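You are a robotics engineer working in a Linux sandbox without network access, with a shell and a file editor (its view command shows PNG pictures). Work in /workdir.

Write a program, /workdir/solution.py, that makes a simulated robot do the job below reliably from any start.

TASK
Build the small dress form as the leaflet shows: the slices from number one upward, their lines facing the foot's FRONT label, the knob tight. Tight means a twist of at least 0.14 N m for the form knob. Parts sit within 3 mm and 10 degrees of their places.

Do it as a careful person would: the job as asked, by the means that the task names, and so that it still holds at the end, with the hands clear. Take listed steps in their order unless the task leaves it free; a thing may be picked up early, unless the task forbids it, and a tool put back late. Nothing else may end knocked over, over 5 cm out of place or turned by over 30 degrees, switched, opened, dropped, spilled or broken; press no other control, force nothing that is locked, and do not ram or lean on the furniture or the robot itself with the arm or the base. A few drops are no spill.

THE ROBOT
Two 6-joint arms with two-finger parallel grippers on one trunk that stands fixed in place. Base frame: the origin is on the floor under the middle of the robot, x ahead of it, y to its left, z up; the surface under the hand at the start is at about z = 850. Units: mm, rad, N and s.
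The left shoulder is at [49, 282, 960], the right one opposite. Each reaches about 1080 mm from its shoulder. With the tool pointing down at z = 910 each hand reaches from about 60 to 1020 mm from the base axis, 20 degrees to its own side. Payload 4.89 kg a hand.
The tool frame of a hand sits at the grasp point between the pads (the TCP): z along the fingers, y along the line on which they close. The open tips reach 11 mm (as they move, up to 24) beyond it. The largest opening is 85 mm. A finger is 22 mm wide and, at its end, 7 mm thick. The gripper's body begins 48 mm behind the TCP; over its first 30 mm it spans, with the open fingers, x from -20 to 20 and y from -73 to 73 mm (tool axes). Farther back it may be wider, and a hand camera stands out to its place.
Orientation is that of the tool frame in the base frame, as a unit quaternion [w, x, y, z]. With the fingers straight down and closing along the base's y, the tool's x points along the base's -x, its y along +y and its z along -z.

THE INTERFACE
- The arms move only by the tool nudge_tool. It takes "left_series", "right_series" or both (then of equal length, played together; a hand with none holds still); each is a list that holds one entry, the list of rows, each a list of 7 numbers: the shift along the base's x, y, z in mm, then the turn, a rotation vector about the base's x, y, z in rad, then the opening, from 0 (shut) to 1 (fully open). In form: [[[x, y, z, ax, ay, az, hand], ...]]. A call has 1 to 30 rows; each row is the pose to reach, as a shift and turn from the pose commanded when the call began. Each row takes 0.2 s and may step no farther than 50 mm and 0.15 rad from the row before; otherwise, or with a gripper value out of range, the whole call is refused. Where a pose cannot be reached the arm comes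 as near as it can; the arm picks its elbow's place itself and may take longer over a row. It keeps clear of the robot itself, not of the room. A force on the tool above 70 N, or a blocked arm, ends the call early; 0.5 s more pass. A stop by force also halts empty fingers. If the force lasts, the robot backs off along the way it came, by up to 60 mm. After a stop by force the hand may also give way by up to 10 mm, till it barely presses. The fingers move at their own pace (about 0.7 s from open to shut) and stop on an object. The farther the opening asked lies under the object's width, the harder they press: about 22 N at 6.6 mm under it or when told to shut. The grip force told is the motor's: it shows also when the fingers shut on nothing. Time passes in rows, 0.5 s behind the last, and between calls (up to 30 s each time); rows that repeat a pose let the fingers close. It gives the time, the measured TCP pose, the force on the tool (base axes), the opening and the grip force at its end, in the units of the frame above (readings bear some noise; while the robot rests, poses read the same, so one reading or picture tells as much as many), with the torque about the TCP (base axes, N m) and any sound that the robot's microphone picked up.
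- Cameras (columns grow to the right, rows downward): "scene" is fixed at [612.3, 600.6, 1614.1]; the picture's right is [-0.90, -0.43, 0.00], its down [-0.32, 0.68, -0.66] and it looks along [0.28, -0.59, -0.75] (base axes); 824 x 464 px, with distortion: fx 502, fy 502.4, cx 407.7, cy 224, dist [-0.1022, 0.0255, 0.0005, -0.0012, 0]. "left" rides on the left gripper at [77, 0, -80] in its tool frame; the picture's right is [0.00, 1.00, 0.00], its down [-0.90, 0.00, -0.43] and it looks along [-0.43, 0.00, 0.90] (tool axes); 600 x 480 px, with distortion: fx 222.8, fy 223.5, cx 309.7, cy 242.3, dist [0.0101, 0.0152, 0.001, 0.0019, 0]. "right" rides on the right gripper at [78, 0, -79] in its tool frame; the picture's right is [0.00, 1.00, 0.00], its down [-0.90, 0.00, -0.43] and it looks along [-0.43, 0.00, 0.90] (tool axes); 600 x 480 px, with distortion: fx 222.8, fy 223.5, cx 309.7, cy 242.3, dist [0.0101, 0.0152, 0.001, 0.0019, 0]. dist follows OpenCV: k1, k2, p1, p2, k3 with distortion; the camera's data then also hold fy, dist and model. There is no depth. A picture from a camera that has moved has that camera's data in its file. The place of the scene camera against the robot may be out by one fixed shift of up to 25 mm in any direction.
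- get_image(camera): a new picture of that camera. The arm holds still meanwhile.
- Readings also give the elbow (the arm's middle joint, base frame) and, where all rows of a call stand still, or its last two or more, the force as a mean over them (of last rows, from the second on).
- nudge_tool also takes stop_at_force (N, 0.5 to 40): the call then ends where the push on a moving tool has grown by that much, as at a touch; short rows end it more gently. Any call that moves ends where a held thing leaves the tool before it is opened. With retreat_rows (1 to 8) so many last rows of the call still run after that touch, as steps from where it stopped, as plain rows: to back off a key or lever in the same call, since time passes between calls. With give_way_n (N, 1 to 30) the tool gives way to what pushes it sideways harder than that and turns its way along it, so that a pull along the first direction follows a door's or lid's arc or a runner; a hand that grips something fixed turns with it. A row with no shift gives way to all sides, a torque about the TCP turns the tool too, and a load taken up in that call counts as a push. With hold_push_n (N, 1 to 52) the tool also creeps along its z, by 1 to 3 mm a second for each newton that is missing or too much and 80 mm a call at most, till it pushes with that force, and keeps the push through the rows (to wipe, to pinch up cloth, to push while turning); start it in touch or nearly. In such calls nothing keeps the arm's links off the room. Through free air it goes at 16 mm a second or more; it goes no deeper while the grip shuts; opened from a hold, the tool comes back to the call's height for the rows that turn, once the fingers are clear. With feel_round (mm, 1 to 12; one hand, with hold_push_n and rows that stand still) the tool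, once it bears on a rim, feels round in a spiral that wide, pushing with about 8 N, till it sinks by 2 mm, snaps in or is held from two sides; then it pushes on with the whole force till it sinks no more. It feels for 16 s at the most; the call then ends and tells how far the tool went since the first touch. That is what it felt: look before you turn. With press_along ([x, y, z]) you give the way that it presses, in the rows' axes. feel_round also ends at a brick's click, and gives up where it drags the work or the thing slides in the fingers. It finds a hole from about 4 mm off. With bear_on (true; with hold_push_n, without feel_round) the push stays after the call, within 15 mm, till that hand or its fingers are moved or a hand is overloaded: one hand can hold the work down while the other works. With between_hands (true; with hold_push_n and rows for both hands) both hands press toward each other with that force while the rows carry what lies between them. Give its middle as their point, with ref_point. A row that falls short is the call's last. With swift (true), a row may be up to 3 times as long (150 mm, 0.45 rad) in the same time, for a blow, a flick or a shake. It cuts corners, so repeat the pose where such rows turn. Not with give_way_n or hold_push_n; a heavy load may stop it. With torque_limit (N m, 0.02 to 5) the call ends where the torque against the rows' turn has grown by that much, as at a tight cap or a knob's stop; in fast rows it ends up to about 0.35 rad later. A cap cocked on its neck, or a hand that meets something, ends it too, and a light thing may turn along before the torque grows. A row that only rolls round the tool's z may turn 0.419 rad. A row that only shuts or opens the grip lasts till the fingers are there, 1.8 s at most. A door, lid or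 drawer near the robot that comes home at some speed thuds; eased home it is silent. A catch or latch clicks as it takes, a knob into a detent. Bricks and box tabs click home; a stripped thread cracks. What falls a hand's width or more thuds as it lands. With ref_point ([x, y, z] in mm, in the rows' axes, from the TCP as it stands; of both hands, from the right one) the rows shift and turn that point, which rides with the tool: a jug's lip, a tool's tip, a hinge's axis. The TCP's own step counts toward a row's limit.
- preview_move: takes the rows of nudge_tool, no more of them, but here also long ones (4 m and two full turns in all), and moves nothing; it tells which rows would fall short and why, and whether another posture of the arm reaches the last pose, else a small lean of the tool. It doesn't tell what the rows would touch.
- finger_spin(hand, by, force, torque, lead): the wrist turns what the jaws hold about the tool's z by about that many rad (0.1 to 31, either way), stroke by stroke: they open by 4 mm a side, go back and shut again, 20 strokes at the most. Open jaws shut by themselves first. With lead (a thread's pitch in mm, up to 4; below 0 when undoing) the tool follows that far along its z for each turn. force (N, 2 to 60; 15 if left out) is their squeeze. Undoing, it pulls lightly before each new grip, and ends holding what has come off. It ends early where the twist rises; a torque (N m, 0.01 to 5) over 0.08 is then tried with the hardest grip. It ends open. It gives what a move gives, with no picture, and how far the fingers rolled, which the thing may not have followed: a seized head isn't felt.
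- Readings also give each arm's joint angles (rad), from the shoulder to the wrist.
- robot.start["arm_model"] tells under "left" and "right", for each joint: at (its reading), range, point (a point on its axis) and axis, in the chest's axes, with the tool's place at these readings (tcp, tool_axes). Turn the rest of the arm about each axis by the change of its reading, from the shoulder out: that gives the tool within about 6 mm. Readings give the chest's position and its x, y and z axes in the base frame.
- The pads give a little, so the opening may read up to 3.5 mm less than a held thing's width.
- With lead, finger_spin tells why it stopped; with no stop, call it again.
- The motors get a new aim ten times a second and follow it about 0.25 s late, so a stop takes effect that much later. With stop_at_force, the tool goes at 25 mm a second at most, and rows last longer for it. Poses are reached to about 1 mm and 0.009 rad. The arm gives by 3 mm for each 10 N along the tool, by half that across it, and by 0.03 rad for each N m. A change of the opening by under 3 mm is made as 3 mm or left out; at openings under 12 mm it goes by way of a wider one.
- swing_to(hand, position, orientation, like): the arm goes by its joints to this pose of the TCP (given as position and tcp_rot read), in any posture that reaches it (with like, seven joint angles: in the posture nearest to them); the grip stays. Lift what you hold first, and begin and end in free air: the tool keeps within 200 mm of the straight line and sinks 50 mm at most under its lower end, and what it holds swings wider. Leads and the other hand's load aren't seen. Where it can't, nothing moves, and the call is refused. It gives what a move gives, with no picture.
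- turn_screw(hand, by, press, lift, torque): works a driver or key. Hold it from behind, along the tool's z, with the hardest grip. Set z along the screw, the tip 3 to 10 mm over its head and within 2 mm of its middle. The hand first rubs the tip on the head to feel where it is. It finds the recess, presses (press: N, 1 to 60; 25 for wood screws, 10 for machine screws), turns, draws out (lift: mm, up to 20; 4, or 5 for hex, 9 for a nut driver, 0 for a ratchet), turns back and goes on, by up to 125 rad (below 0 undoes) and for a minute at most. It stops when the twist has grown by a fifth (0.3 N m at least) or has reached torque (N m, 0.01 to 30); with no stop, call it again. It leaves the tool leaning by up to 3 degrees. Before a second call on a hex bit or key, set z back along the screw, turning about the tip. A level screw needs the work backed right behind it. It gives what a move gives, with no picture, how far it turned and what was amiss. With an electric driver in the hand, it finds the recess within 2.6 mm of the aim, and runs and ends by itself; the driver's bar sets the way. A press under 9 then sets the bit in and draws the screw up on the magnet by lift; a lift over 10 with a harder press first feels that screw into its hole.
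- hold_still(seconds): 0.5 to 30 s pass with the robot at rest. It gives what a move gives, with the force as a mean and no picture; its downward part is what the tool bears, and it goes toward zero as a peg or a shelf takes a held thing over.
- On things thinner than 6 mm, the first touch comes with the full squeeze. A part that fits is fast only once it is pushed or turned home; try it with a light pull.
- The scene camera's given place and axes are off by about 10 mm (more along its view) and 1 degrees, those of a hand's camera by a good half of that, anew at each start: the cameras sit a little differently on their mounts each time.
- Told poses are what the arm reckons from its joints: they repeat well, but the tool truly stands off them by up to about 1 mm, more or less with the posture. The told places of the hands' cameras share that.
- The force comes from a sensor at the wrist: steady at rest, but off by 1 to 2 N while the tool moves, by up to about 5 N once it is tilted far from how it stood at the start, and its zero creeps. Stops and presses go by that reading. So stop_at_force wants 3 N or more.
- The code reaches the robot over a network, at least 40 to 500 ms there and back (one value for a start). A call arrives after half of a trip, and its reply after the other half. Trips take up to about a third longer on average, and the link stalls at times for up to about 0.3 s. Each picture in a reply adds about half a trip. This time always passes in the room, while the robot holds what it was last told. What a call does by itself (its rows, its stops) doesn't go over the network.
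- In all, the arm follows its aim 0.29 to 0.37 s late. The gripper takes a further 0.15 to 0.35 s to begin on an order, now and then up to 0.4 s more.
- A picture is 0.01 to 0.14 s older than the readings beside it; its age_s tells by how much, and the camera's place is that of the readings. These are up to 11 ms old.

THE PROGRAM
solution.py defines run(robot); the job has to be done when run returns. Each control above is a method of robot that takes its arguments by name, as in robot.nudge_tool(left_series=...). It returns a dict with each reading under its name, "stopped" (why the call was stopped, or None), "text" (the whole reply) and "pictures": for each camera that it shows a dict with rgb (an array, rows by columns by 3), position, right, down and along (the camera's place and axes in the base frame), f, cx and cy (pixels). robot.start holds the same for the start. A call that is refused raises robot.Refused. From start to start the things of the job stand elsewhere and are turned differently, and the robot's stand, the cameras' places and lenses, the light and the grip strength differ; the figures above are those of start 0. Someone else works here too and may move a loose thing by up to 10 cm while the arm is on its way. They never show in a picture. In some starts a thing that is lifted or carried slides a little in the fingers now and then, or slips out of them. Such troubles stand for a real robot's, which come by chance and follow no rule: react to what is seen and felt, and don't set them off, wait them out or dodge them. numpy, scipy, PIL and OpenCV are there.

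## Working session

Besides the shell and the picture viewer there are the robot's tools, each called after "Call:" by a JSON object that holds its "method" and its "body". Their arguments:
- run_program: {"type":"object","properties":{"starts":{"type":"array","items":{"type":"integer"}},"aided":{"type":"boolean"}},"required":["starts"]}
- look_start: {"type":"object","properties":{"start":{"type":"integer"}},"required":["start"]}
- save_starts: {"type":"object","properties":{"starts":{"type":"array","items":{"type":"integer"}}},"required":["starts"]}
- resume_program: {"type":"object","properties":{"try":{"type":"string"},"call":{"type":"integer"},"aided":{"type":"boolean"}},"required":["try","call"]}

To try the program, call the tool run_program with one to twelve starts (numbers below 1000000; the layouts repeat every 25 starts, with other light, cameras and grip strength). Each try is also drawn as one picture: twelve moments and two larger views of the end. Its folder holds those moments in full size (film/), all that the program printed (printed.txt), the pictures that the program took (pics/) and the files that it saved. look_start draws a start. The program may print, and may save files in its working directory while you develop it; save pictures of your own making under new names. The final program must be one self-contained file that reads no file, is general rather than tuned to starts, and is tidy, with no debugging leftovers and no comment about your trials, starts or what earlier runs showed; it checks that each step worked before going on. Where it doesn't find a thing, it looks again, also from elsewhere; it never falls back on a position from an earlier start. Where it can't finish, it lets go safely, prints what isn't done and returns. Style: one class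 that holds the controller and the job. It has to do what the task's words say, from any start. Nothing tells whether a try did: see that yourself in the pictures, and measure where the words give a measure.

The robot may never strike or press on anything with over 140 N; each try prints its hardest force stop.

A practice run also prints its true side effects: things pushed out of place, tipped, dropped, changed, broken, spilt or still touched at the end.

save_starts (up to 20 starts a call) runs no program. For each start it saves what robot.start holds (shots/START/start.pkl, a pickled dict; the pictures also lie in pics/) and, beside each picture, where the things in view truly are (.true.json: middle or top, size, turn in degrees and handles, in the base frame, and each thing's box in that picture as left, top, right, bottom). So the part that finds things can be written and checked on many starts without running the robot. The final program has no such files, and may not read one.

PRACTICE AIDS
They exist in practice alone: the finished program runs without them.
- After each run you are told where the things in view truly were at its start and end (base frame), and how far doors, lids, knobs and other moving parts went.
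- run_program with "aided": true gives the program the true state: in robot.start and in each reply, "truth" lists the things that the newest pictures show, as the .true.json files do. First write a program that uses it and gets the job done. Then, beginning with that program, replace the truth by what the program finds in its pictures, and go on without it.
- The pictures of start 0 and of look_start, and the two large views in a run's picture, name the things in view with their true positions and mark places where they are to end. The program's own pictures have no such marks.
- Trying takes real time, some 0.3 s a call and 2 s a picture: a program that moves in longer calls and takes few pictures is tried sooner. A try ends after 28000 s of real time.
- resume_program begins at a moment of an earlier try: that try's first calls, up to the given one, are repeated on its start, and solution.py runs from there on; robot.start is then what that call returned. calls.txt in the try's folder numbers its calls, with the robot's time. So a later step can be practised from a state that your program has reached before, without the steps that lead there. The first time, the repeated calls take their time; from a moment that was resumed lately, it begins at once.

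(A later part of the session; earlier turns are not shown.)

View /workdir/pics/a.png

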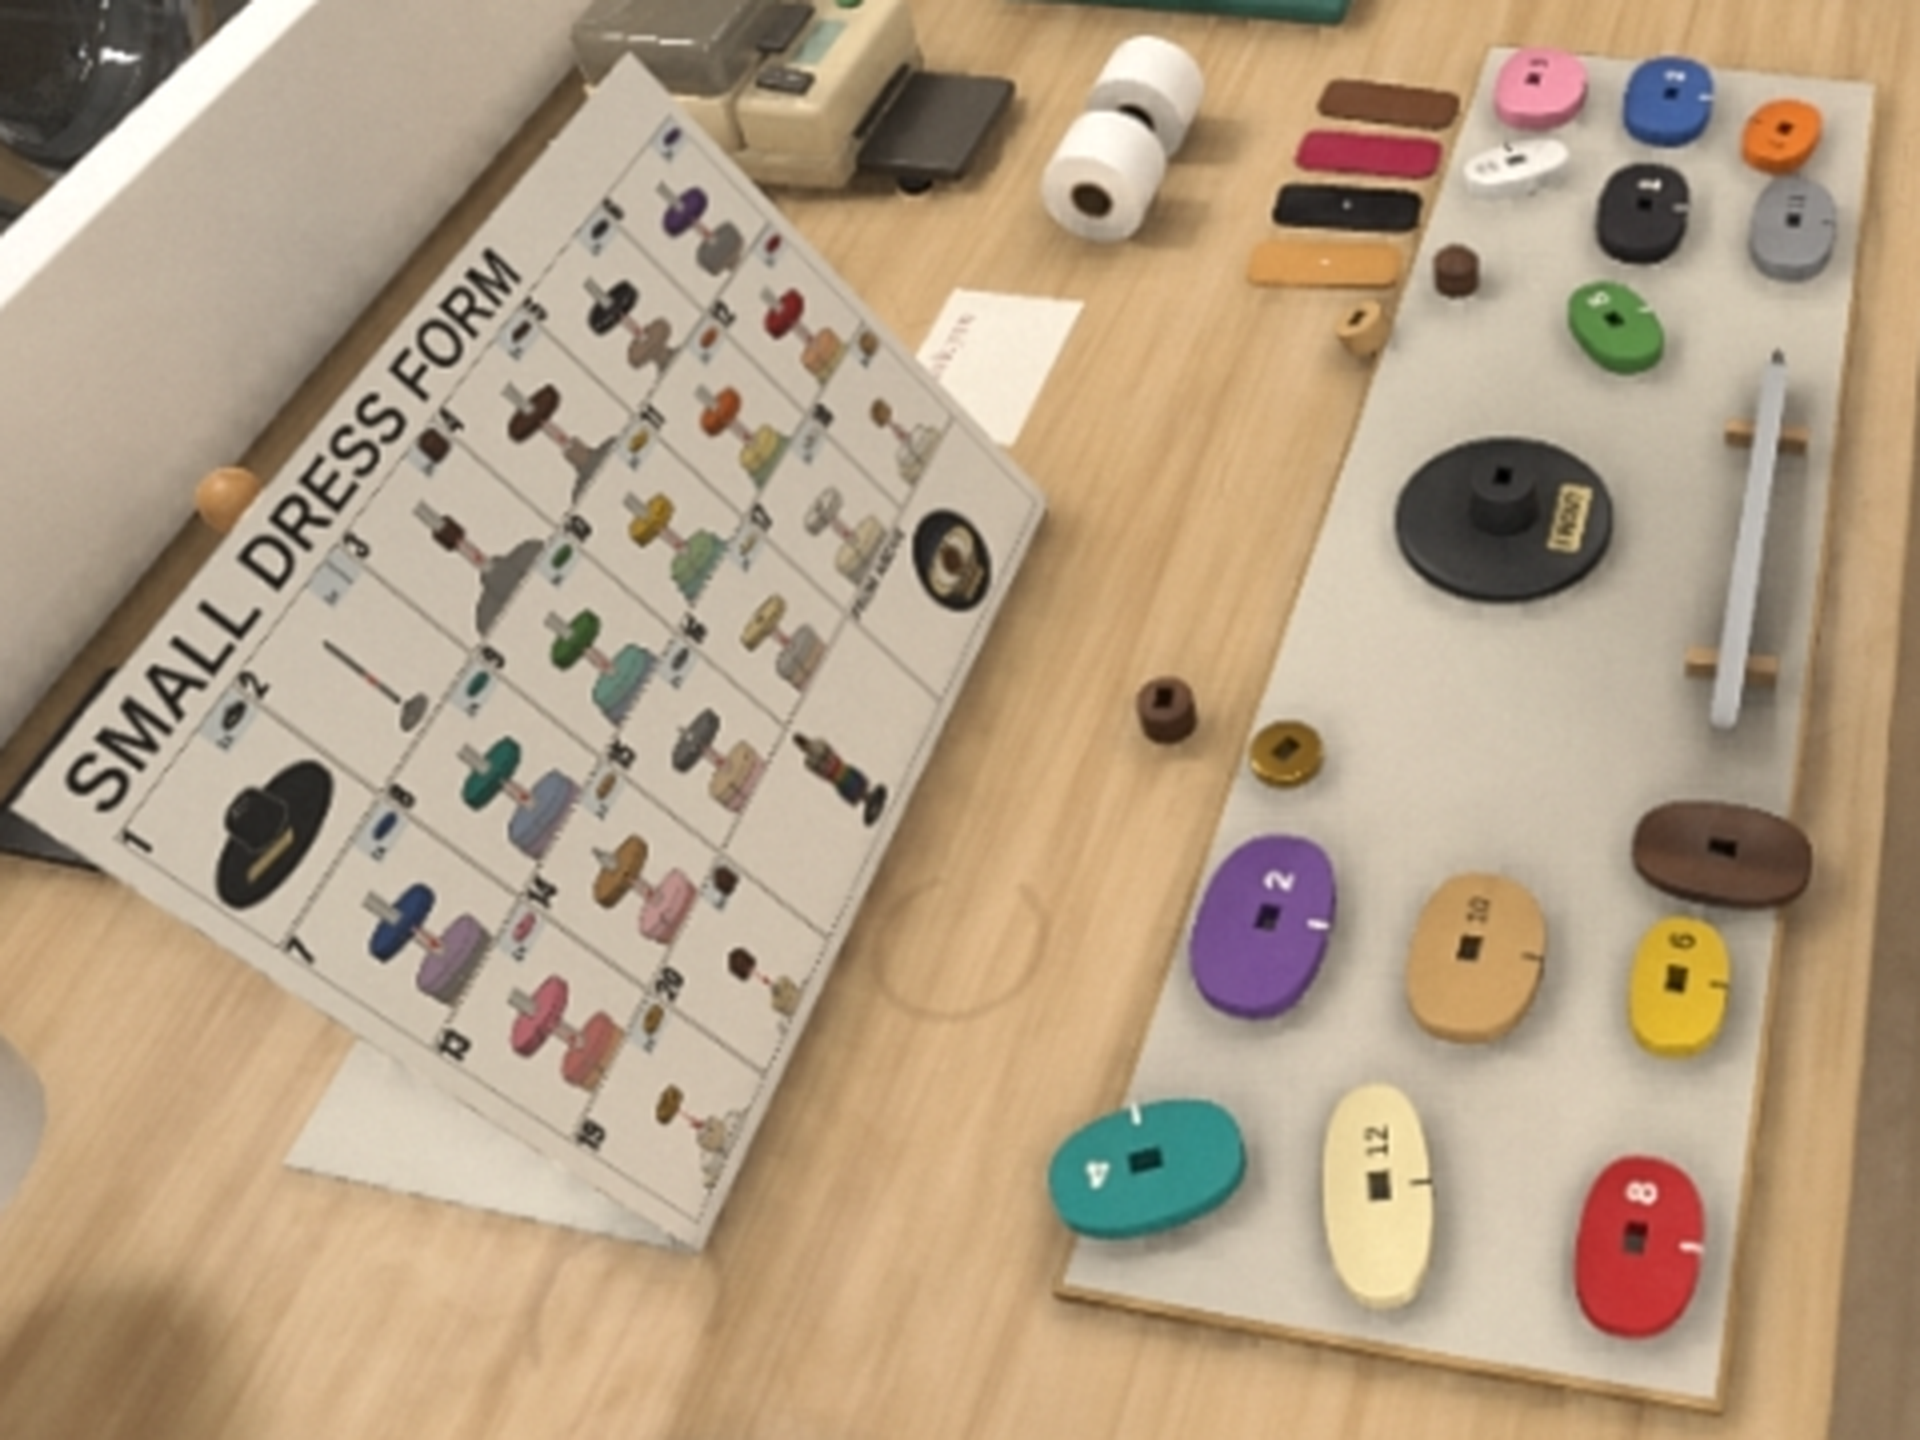

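View /workdir/pics/b.png

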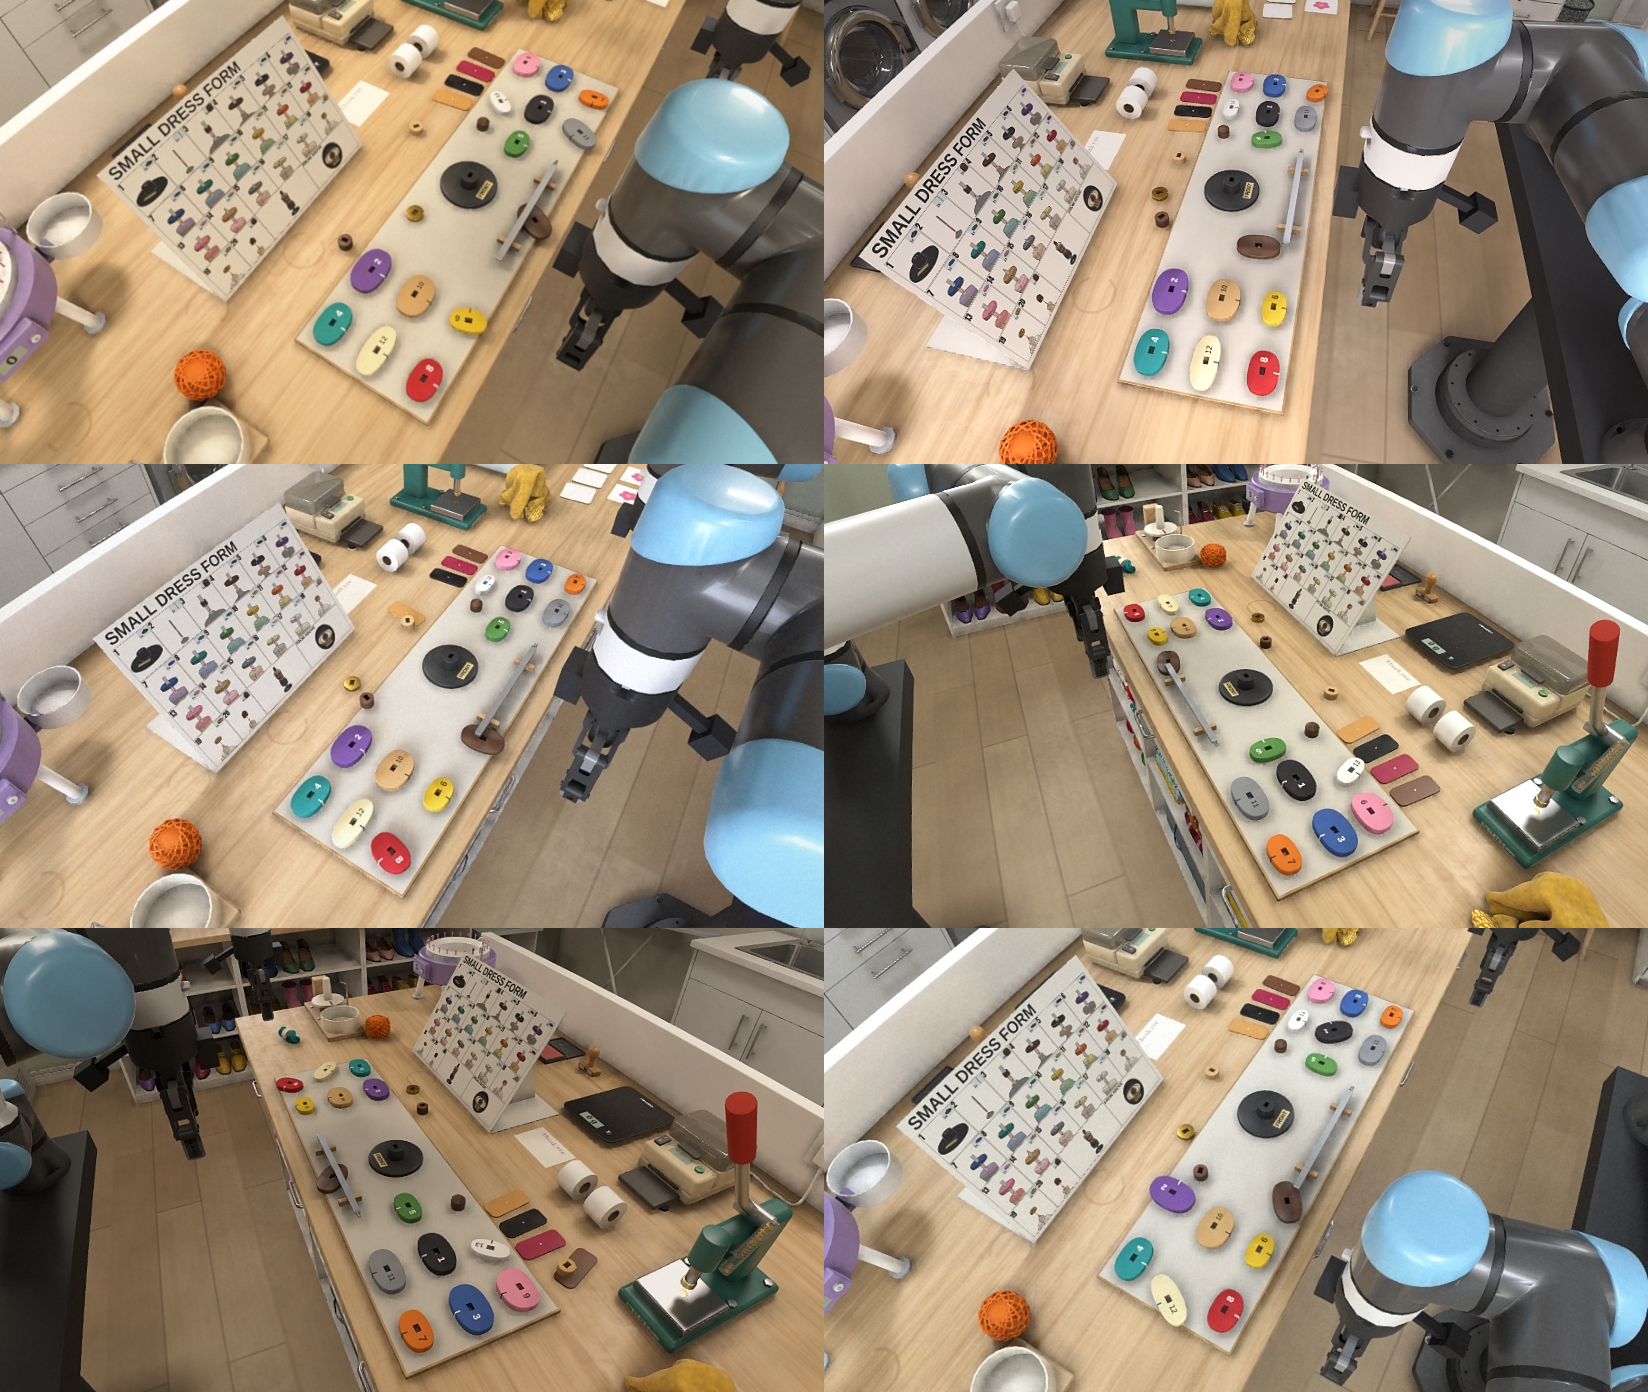

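```bash
cd /workdir; cat > common.py <<'E'
import numpy as np, cv2, pickle, json
def proj(p,P):
    P=np.asarray(P,float); d=P-np.asarray(p['position'])
    x=d@np.asarray(p['right']); y=d@np.asarray(p['down']); z=d@np.asarray(p['along'])
    x=x/z;y=y/z
    k1,k2,p1,p2,k3=p['dist']; r=x*x+y*y
    g=1+r*(k1+r*(k2+r*k3))
    u=x*g+2*p1*x*y+p2*(r+2*x*x); v=y*g+p1*(r+2*y*y)+2*p2*x*y
    return np.stack([p['f']*u+p['cx'],p['fy']*v+p['cy']],-1)
def ortho(p,x0,x1,y0,y1,z,s):
    X,Y=np.meshgrid(np.arange(x1,x0,-1/s),np.arange(y1,y0,-1/s),indexing='ij')
    uv=proj(p,np.stack([X,Y,np.full_like(X,z)],-1)).astype(np.float32)
    return cv2.remap(p['rgb'],uv[...,0],uv[...,1],cv2.INTER_CUBIC)
def start(s): return pickle.load(open(f'/workdir/shots/{s}/start.pkl','rb'))
def truth(s):
    T={}
    for c in ['scene','left','right']:
        for t in json.load(open(f'/workdir/shots/{s}/pics/000_{c}.true.json'))['things']: T[t['name']]=t
    return T
def save(n,im): cv2.imwrite(f'/workdir/pics/{n}.png',np.ascontiguousarray(im[...,::-1]))
def loadpic(path):
    p=json.load(open(path.replace('.png','.json')))
    for k in ['position','right','down','along','dist']: p[k]=np.array(p[k])
    p['rgb']=cv2.imread(path)[...,::-1].copy(); return p
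E
python3 -c "
from common import *
ims=[]
for s in range(25):
    T=truth(s); c=T['blue cork slice']['centre']; ox=c[0]-822; oy=c[1]+454
    im=ortho(start(s)['pictures']['scene'],640+ox,1080+ox,-540+oy,400+oy,868,0.66).copy()
    cv2.putText(im,str(s),(5,20),0,0.7,(255,0,0),2); ims.append(im)
ims+= [ims[0]*0]*2
rows=[np.hstack(ims[i:i+3]) for i in range(0,27,3)]
save('a',np.vstack(rows[:5])); save('b',np.vstack(rows[5:]))
for s in range(25):
    d=start(s); print(s,d['pictures']['scene']['position'],d['pictures']['scene']['f'],d['pictures']['scene']['rgb'].shape,d['pictures']['left']['f'],d['pictures']['left']['rgb'].shape,d['pictures']['left']['position']-d['left_position'],d['pictures']['left']['along'],d['left_position'],d['right_position'],d['chest position'])
"
```

```text
0 [ 612.3  600.6 1614.1] 502.0 (464, 824, 3) 222.8 (480, 600, 3) [-77.4  -0.2  79.4] [ 0.4313 -0.0016 -0.9023] [502.1, 248.9, 1153.7] [637.2, -236.9, 1103.2] [0.1, 0.0, 960.0]
1 [ 712.9  631.7 1614.7] 511.1 (464, 824, 3) 222.8 (480, 600, 3) [-77.1   0.8  79.6] [ 4.292e-01 -9.000e-04 -9.032e-01] [600.2, 220.5, 1120.7] [501.9, -250.9, 1153.6] [0.1, 0.0, 959.8]
2 [ 563.7  461.4 1724.3] 532.4 (464, 824, 3) 222.8 (480, 600, 3) [-76.   -0.2  79. ] [ 4.312e-01 -1.000e-04 -9.023e-01] [530.7, 182.4, 1186.9] [500.5, -252.0, 1149.8] [-0.1, 0.0, 959.8]
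3 [ 653.6  725.5 1617.1] 509.0 (464, 824, 3) 222.8 (480, 600, 3) [-77.3  -0.7  79.1] [ 4.314e-01  2.000e-04 -9.022e-01] [577.6, 375.3, 1157.0] [466.9, -83.4, 1182.8] [0.1, -0.1, 960.0]
4 [ 490.8  589.5 1651.5] 510.6 (464, 824, 3) 222.8 (480, 600, 3) [-76.5  -0.8  79. ] [ 4.290e-01  6.000e-04 -9.033e-01] [498.0, 258.1, 1189.4] [546.5, -123.7, 1122.8] [0.1, 0.1, 960.0]
5 [ 462.9 -674.  1538.2] 505.2 (464, 824, 3) 222.8 (480, 600, 3) [-76.1  -0.6  78.9] [ 4.329e-01  1.000e-04 -9.015e-01] [615.3, 411.6, 1101.2] [548.8, -115.2, 1140.9] [-0.0, 0.0, 959.9]
6 [ 511.6 -649.7 1524.3] 492.1 (464, 824, 3) 222.8 (480, 600, 3) [-77.   -0.5  79.5] [ 4.309e-01  1.000e-04 -9.024e-01] [629.8, 347.6, 1113.3] [464.2, -98.5, 1154.9] [0.1, 0.1, 960.0]
7 [ 527.7  570.8 1731.3] 530.7 (464, 824, 3) 222.8 (480, 600, 3) [-75.9   0.1  79.2] [ 4.287e-01 -6.000e-04 -9.035e-01] [508.5, 390.2, 1103.0] [531.1, -179.0, 1160.2] [0.2, -0.0, 960.1]
8 [ 518.9 -656.5 1727.1] 459.4 (464, 824, 3) 222.8 (480, 600, 3) [-76.5  -0.9  78.8] [ 4.297e-01  8.000e-04 -9.030e-01] [511.9, 228.7, 1162.6] [542.3, -262.4, 1193.5] [-0.0, -0.1, 959.9]
9 [ 511.4 -613.1 1637.7] 480.0 (464, 824, 3) 222.8 (480, 600, 3) [-76.9  -1.1  78.9] [ 0.431   0.0012 -0.9024] [604.9, 312.6, 1153.1] [529.7, -181.9, 1156.5] [-0.1, 0.1, 959.9]
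10 [ 624.1  669.7 1619.7] 514.8 (464, 824, 3) 222.8 (480, 600, 3) [-77.3   0.9  79.1] [ 4.322e-01  2.000e-04 -9.018e-01] [484.9, 281.3, 1174.2] [533.9, -170.2, 1145.1] [-0.1, -0.0, 960.0]
11 [ 411.2  757.8 1994.1] 588.3 (464, 824, 3) 222.8 (480, 600, 3) [-75.8   0.   79.1] [ 0.4293  0.0014 -0.9031] [498.8, 254.4, 1146.8] [546.7, -123.5, 1102.2] [0.1, 0.0, 959.9]
12 [ 577.3  443.1 1760.9] 545.2 (464, 824, 3) 222.8 (480, 600, 3) [-77.5  -0.7  79.3] [ 4.293e-01  2.000e-04 -9.032e-01] [521.7, 204.9, 1207.3] [520.4, -207.4, 1109.3] [0.0, -0.0, 960.1]
13 [ 651.4  753.3 1495.7] 520.0 (464, 824, 3) 222.8 (480, 600, 3) [-77.9  -0.4  78.9] [ 0.4304 -0.0011 -0.9026] [512.2, 312.1, 1179.3] [531.1, -178.6, 1138.3] [0.1, 0.0, 960.2]
14 [ 511.7  729.5 1489.1] 517.1 (464, 824, 3) 222.8 (480, 600, 3) [-76.3  -0.7  79.3] [ 4.304e-01 -4.000e-04 -9.026e-01] [517.2, 347.6, 1162.4] [463.1, -102.5, 1165.4] [-0.1, -0.0, 959.9]
15 [ 474.2 -715.8 1600.8] 464.4 (464, 824, 3) 222.8 (480, 600, 3) [-77.1  -0.7  79. ] [ 0.4317 -0.001  -0.902 ] [520.1, 208.3, 1101.1] [450.6, -151.4, 1208.6] [0.1, -0.1, 960.1]
16 [ 468.6 -597.5 1595.9] 499.6 (464, 824, 3) 222.8 (480, 600, 3) [-77.7   0.6  78.8] [ 4.305e-01 -4.000e-04 -9.026e-01] [498.6, 255.7, 1184.0] [469.2, -68.9, 1189.1] [0.1, 0.3, 959.8]
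17 [ 450.1  752.  1577.2] 518.0 (464, 824, 3) 222.8 (480, 600, 3) [-77.5   0.7  78.9] [ 4.317e-01  5.000e-04 -9.020e-01] [515.8, 317.7, 1204.1] [537.7, -158.3, 1165.4] [0.4, 0.0, 960.0]
18 [ 550.6 -552.  1784.5] 450.8 (464, 824, 3) 222.8 (480, 600, 3) [-75.9  -0.2  79. ] [ 0.4321 -0.001  -0.9018] [579.1, 276.8, 1121.6] [522.9, -202.7, 1197.4] [0.0, -0.1, 960.1]
19 [ 547.8 -713.9 1527.6] 496.7 (464, 824, 3) 222.8 (480, 600, 3) [-77.    1.2  78.9] [ 0.4308 -0.0025 -0.9025] [607.1, 362.9, 1145.4] [549.9, -109.3, 1137.8] [-0.1, 0.0, 960.0]
20 [ 586.   503.3 1767.5] 504.6 (464, 824, 3) 222.8 (480, 600, 3) [-78.    0.2  79.1] [ 0.4304 -0.0011 -0.9026] [575.6, 294.0, 1180.2] [540.7, -148.3, 1099.4] [0.2, -0.0, 960.0]
21 [ 586.2  755.9 1564.3] 486.5 (464, 824, 3) 222.8 (480, 600, 3) [-77.8  -0.6  79.2] [ 4.291e-01  4.000e-04 -9.033e-01] [606.2, 364.4, 1170.4] [533.1, -172.8, 1150.1] [-0.1, -0.0, 960.0]
22 [ 340.1 -628.2 1635.6] 497.3 (464, 824, 3) 222.8 (480, 600, 3) [-76.9   1.   79. ] [ 4.308e-01  9.000e-04 -9.025e-01] [503.9, 246.2, 1180.9] [446.2, -159.5, 1206.5] [0.1, 0.1, 960.0]
23 [ 574.9  465.  1673.1] 495.8 (464, 824, 3) 222.8 (480, 600, 3) [-77.9  -0.2  79. ] [ 0.4307  0.0015 -0.9024] [541.6, 144.1, 1139.5] [506.5, -311.6, 1201.3] [0.0, 0.0, 960.0]
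24 [ 651.4  810.7 1465.9] 500.1 (464, 824, 3) 222.8 (480, 600, 3) [-76.4   0.8  78.9] [ 4.313e-01 -2.000e-04 -9.022e-01] [545.6, 331.6, 1158.7] [550.4, -106.4, 1100.8] [-0.0, -0.1, 959.8]
```

View /workdir/pics/a.png

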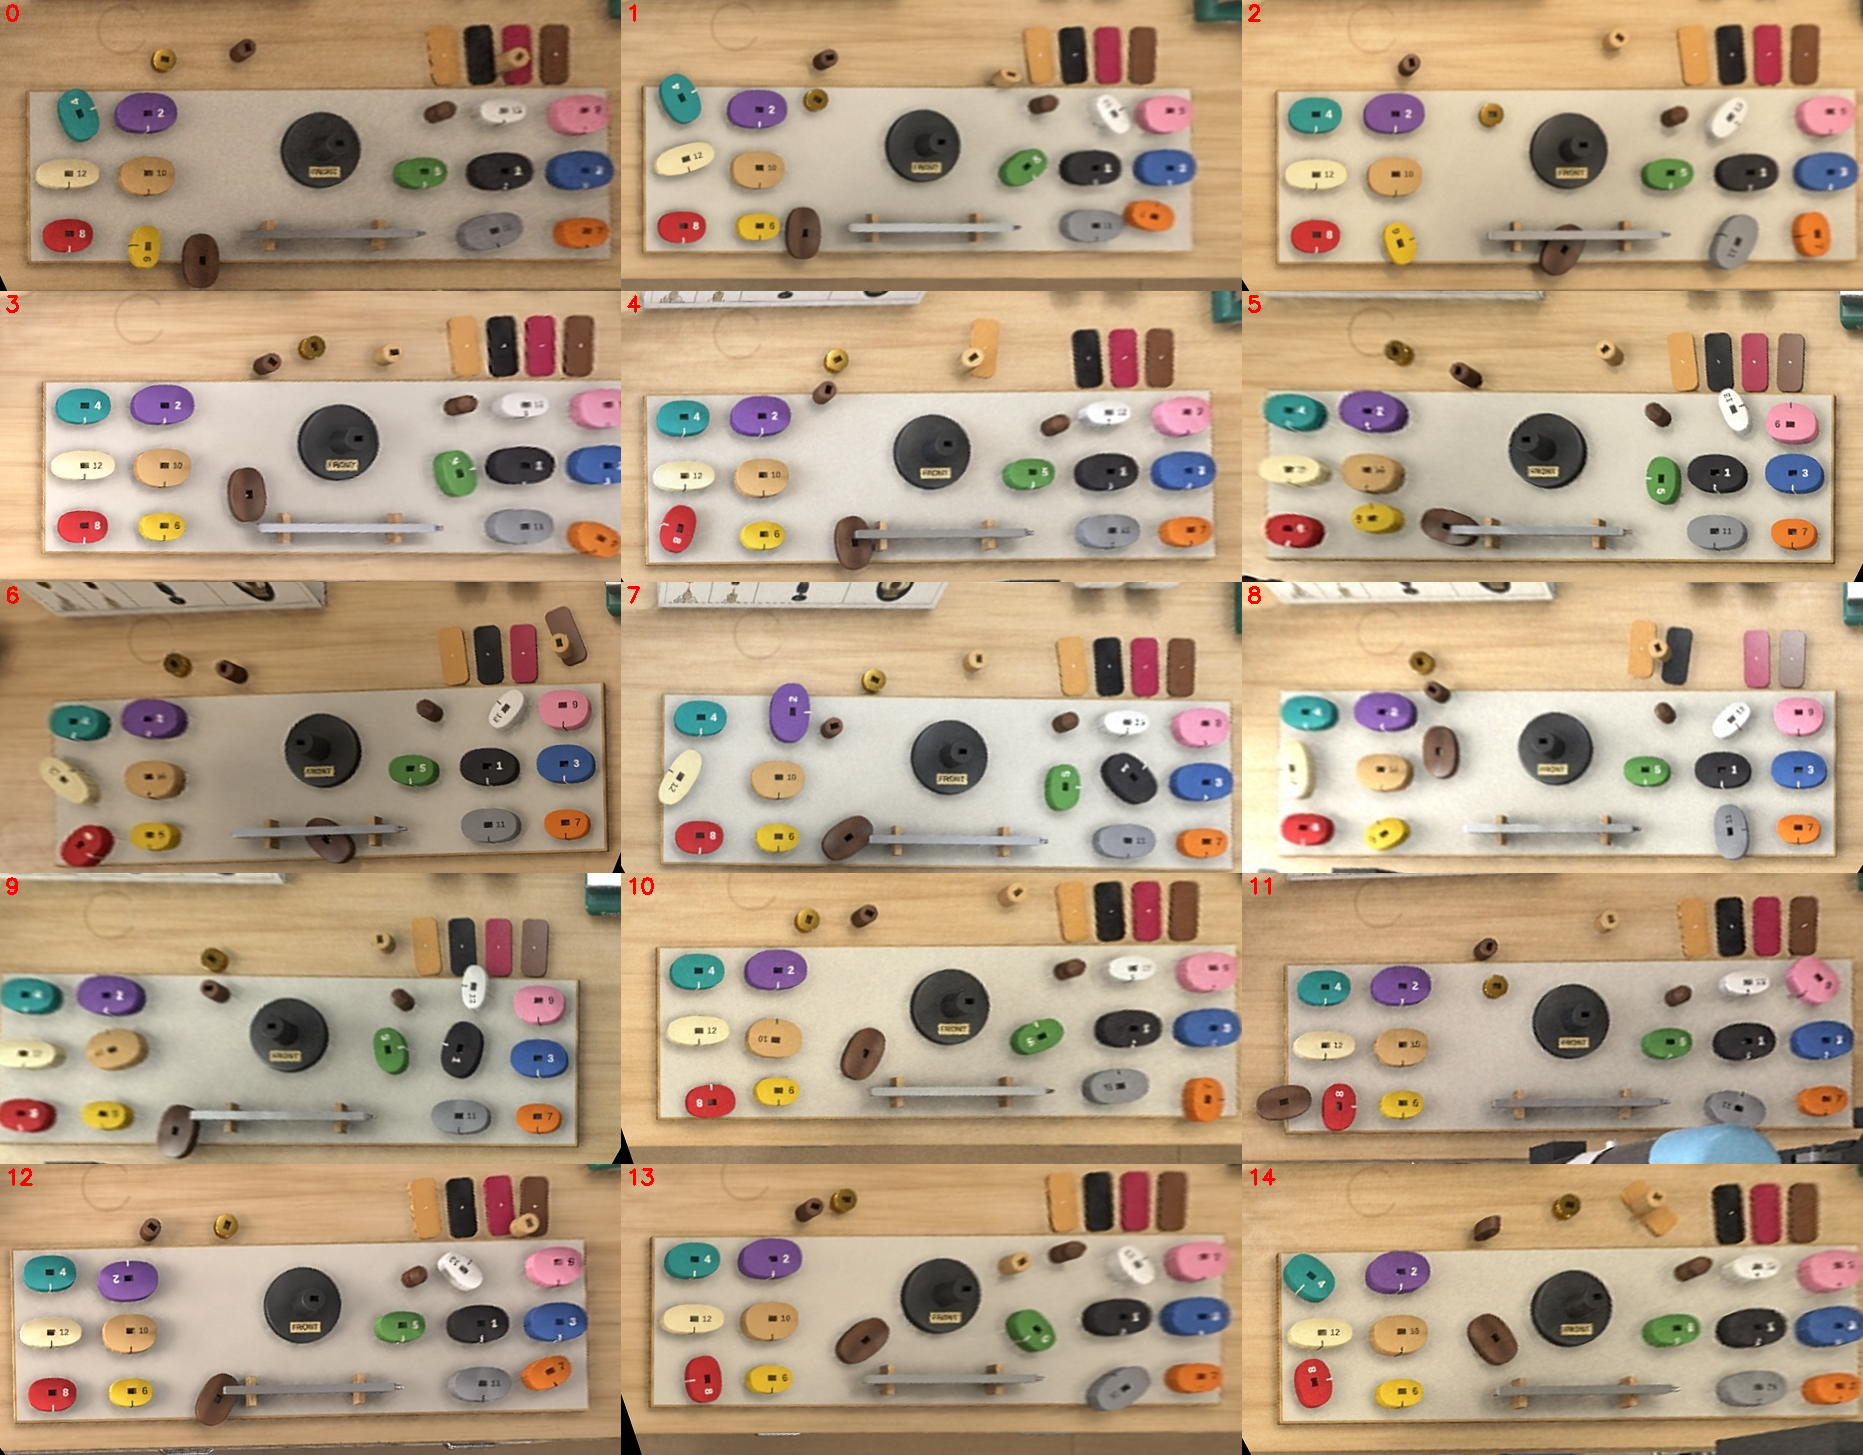

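View /workdir/pics/b.png

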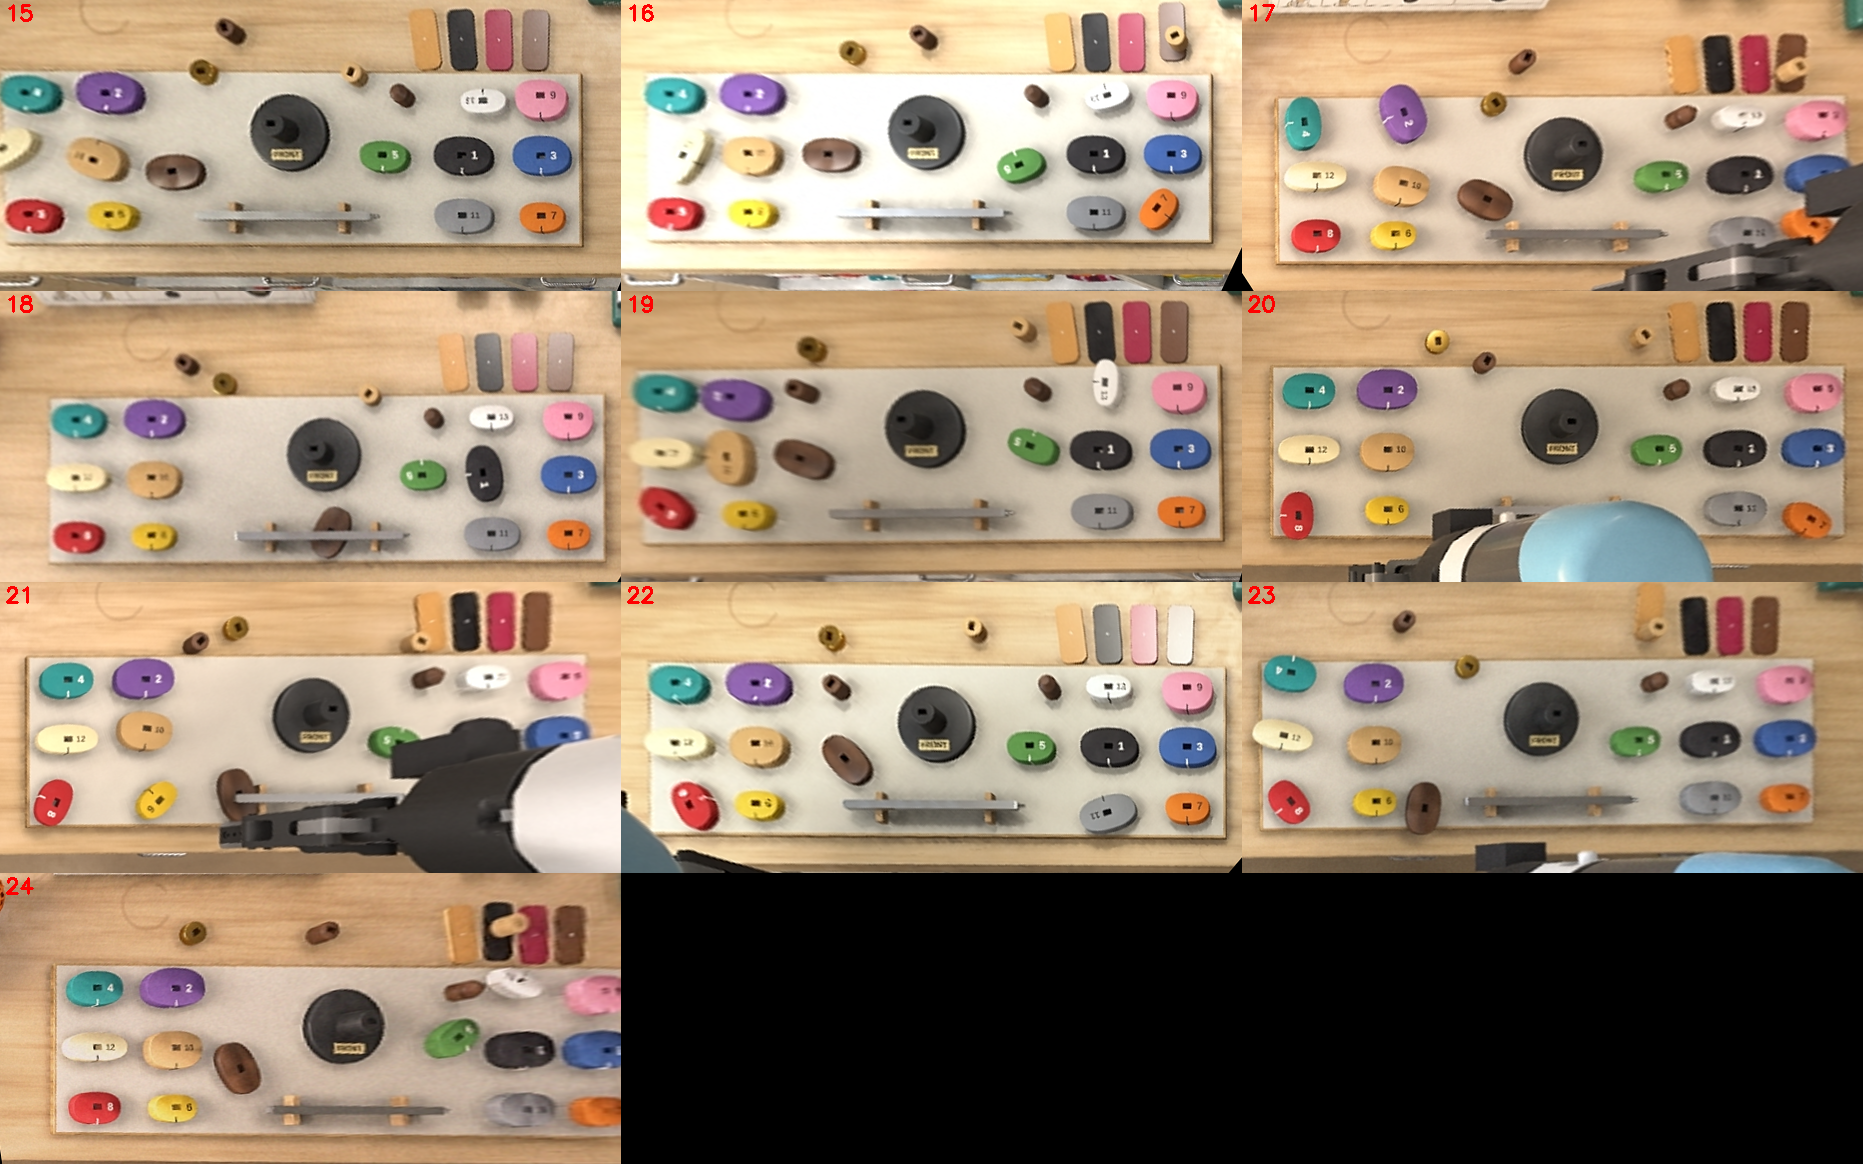

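```bash
cd /workdir; python3 -c "
from common import *
for s in range(25):
    for n,t in truth(s).items():
        if t['tilt']!=0 and n!='form pole': print(s,t)
"
cat > solution.py <<'E'
import numpy as np
from scipy.spatial.transform import Rotation as Rot
def quat(q): return Rot.from_quat([q[1],q[2],q[3],q[0]])
DOWN=Rot.from_quat([0,1,0,0])
def run(robot):
    st=robot.start
    cmd={h:(np.array(st[h+'_position']),quat(st[h+'_tcp_rot'])) for h in ('left','right')}
    def go(h,p,R,g=1.0):
        p0,R0=cmd[h]; p=np.array(p,float); rv=(R*R0.inv()).as_rotvec()
        n=int(max(1,np.ceil(np.linalg.norm(p-p0)/40),np.ceil(np.linalg.norm(rv)/0.14)))
        rows=[[*((p-p0)*(i+1)/n),*(rv*(i+1)/n),g] for i in range(n)]
        rows+= [rows[-1]]*2
        r=robot.nudge_tool(**{h+'_series':[rows]})
        cmd[h]=(p,R); print(r['text']); print(list(r['pictures'])); return r
    def ori(yaw=0,pitch=0): return Rot.from_euler('z',yaw,degrees=True)*Rot.from_euler('y',-pitch,degrees=True)*DOWN
    print([k for k in dir(robot) if not k.startswith('_')])
    go('left',[800,200,1150],ori())
    go('left',[950,200,1150],ori(0,25))
    robot.get_image(camera='left')
    go('left',[1080,200,1050],ori(0,30))
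    robot.get_image(camera='left')
    go('left',[1080,90,1050],ori(0,30))
    r=robot.get_image(camera='left'); print(r['text'], list(r))
    go('left',[1000,90,930],ori(0,0))
    robot.get_image(camera='left')
    go('left',[850,200,930],ori(0,0))
    robot.get_image(camera='left')
    go('left',[850,200,930],ori(0,-25))
    robot.get_image(camera='left')
    go('left',[850,-80,950],ori(0,0))
    robot.get_image(camera='left')
    go('left',[850,300,1150],ori(0,0))
    go('right',[900,-250,1100],ori(0,0))
    go('right',[930,-250,920],ori(0,0))
    robot.get_image(camera='right')
    go('right',[740,-200,920],ori(0,0))
    robot.get_image(camera='right')
    go('right',[740,0,920],ori(0,0))
    robot.get_image(camera='right')
    go('right',[740,-200,1100],ori(0,0))
E
```

```text
11 {'name': 'hem plate', 'centre': [686.0, 405.0, 863.0], 'size': [80.0, 50.0, 10.0], 'yaw': -83.0, 'tilt': 12, 'foot_top_z': [849.0, 877.0]}
14 {'name': 'form stem', 'centre': [976.0, 93.0, 864.0], 'size': [27.0, 27.0, 20.0], 'yaw': -92.0, 'tilt': 90, 'foot_top_z': [845.0, 882.0], 'box': [377, 377, 389, 392]}
```

Call:
{"method": "run_program", "body": {"starts": [1], "aided": true}}

```text
start 1: the program ran to its end; ended at 32 s after 24 calls; force stops 0; side effects: none; picture: runs/004_start1/film.png
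truly, at the start (base frame, mm): form pole middle [729.0, -86.0, 875.0], turned 0.0 degrees; form stem middle [989.0, 68.0, 860.0], turned -81.0 degrees; hem plate middle [721.0, 107.0, 864.0], turned -1.0 degrees; black cork slice middle [821.0, -338.0, 865.0], turned -90.0 degrees; purple cork slice middle [911.0, 178.0, 865.0], turned -90.0 degrees; blue cork slice middle [822.0, -454.0, 865.0], turned -90.0 degrees; teal cork slice middle [926.0, 296.0, 865.0], turned 28.0 degrees; green cork slice middle [821.0, -233.0, 865.0], turned -54.0 degrees; yellow cork slice middle [730.0, 178.0, 865.0], turned -90.0 degrees; orange cork slice middle [748.0, -429.0, 865.0], turned 75.0 degrees; red cork slice middle [730.0, 294.0, 865.0], turned -90.0 degrees; pink cork slice middle [903.0, -454.0, 865.0], turned -90.0 degrees; beige cork slice middle [817.0, 178.0, 865.0], turned -90.0 degrees; grey cork slice middle [732.0, -338.0, 865.0], turned -90.0 degrees; cream cork slice middle [834.0, 290.0, 865.0], turned -74.0 degrees; white cork slice middle [903.0, -368.0, 865.0], turned 35.0 degrees
truly, at the end (base frame, mm): form pole middle [729.0, -86.0, 875.0], turned 0.0 degrees; form stem middle [989.0, 68.0, 860.0], turned -81.0 degrees; hem plate middle [721.0, 107.0, 864.0], turned -1.0 degrees; black cork slice middle [821.0, -338.0, 865.0], turned -90.0 degrees; purple cork slice middle [911.0, 178.0, 865.0], turned -90.0 degrees; blue cork slice middle [822.0, -454.0, 865.0], turned -90.0 degrees; teal cork slice middle [926.0, 296.0, 865.0], turned 28.0 degrees; green cork slice middle [821.0, -233.0, 865.0], turned -54.0 degrees; yellow cork slice middle [730.0, 178.0, 865.0], turned -90.0 degrees; orange cork slice middle [748.0, -429.0, 865.0], turned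 75.0 degrees; red cork slice middle [730.0, 294.0, 865.0], turned -90.0 degrees; pink cork slice middle [903.0, -454.0, 865.0], turned -90.0 degrees; beige cork slice middle [817.0, 178.0, 865.0], turned -90.0 degrees; grey cork slice middle [732.0, -338.0, 865.0], turned -90.0 degrees; cream cork slice middle [834.0, 290.0, 865.0], turned -74.0 degrees; white cork slice middle [903.0, -368.0, 865.0], turned 35.0 degrees
left_position: [792.2, 398.8, 1279.6]
left_tcp_rot: [0.105, -0.002, 0.994, -0.002]
left_force: [-0.5, -0.5, 0.3]
left_mean force: [-0.36, -0.23, 0.19]
left_ft_torque: [0.07, -0.07, 0.02]
left_width: 85.0
left_grip_force: 0.1
left_joint angles: [-0.168, 0.536, 0.0, 0.585, 1.33, 1.534, -0.161]
left_elbow: [275.1, 449.1, 1324.8]
right_position: [714.8, -200.6, 922.9]
right_tcp_rot: [0.001, 0.0, 1.0, 0.0]
right_force: [-0.8, 0.5, 0.5]
right_mean force: [-1.15, 0.35, 0.08]
right_ft_torque: [-0.05, -0.12, -0.01]
right_width: 85.0
right_grip_force: 0.0
right_joint angles: [0.129, 0.541, 0.0, 1.449, 1.991, 1.573, 0.127]
right_elbow: [275.9, -384.9, 1324.0]
right joints allow a turn about the tool's z of: [2.793, -3.142]
chest position: [0.1, 0.0, 959.8]
chest axes: [[1.0, 0.0, 0.0], [0.0, 1.0, 0.0], [0.0, 0.0, 1.0]]
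[]
time_s: 29.4
left_position: [792.1, 399.0, 1279.7]
left_tcp_rot: [0.105, -0.002, 0.994, -0.002]
left_force: [-0.4, -0.7, -0.1]
left_mean force: [-0.33, -0.6, -0.01]
left_ft_torque: [0.11, -0.07, 0.02]
left_width: 85.0
left_grip_force: 0.0
left_joint angles: [-0.168, 0.536, 0.0, 0.585, 1.33, 1.534, -0.161]
left_elbow: [275.1, 449.1, 1324.8]
right_position: [715.1, -0.1, 922.7]
right_tcp_rot: [0.001, 0.0, 1.0, 0.0]
right_force: [-0.9, -1.1, 0.5]
right_mean force: [-0.87, -0.3, 0.41]
right_ft_torque: [0.17, -0.14, 0.0]
right_width: 85.0
right_grip_force: 0.2
right_joint angles: [0.398, 0.747, 0.0, 1.1, 1.848, 1.573, 0.396]
right_elbow: [324.0, -302.0, 1271.9]
right joints allow a turn about the tool's z of: [2.618, -3.316]
chest position: [0.1, 0.0, 959.8]
chest axes: [[1.0, 0.0001, 0.0], [-0.0001, 1.0, 0.0], [0.0, 0.0, 1.0]]
[]
time_s: 32.1
left_position: [792.1, 398.9, 1279.6]
left_tcp_rot: [0.105, -0.002, 0.994, -0.002]
left_force: [-0.4, -0.6, -0.1]
left_mean force: [-0.36, -0.37, -0.25]
left_ft_torque: [0.08, -0.08, 0.01]
left_width: 85.0
left_grip_force: 0.1
left_joint angles: [-0.168, 0.536, 0.0, 0.585, 1.33, 1.534, -0.161]
left_elbow: [275.1, 449.1, 1324.8]
right_position: [715.1, -200.6, 1102.9]
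right_tcp_rot: [0.001, 0.0, 1.0, 0.0]
right_force: [-0.9, 0.0, -0.3]
right_mean force: [-0.9, -0.35, 0.4]
right_ft_torque: [-0.01, -0.13, -0.01]
right_width: 85.0
right_grip_force: 0.1
right_joint angles: [0.129, 0.452, 0.0, 1.114, 1.567, 1.571, 0.127]
right_elbow: [243.0, -389.0, 1342.0]
right joints allow a turn about the tool's z of: [2.793, -3.142]
chest position: [0.1, 0.0, 959.8]
chest axes: [[1.0, 0.0, 0.0], [0.0, 1.0, 0.0], [0.0, 0.0, 1.0]]
[]
```

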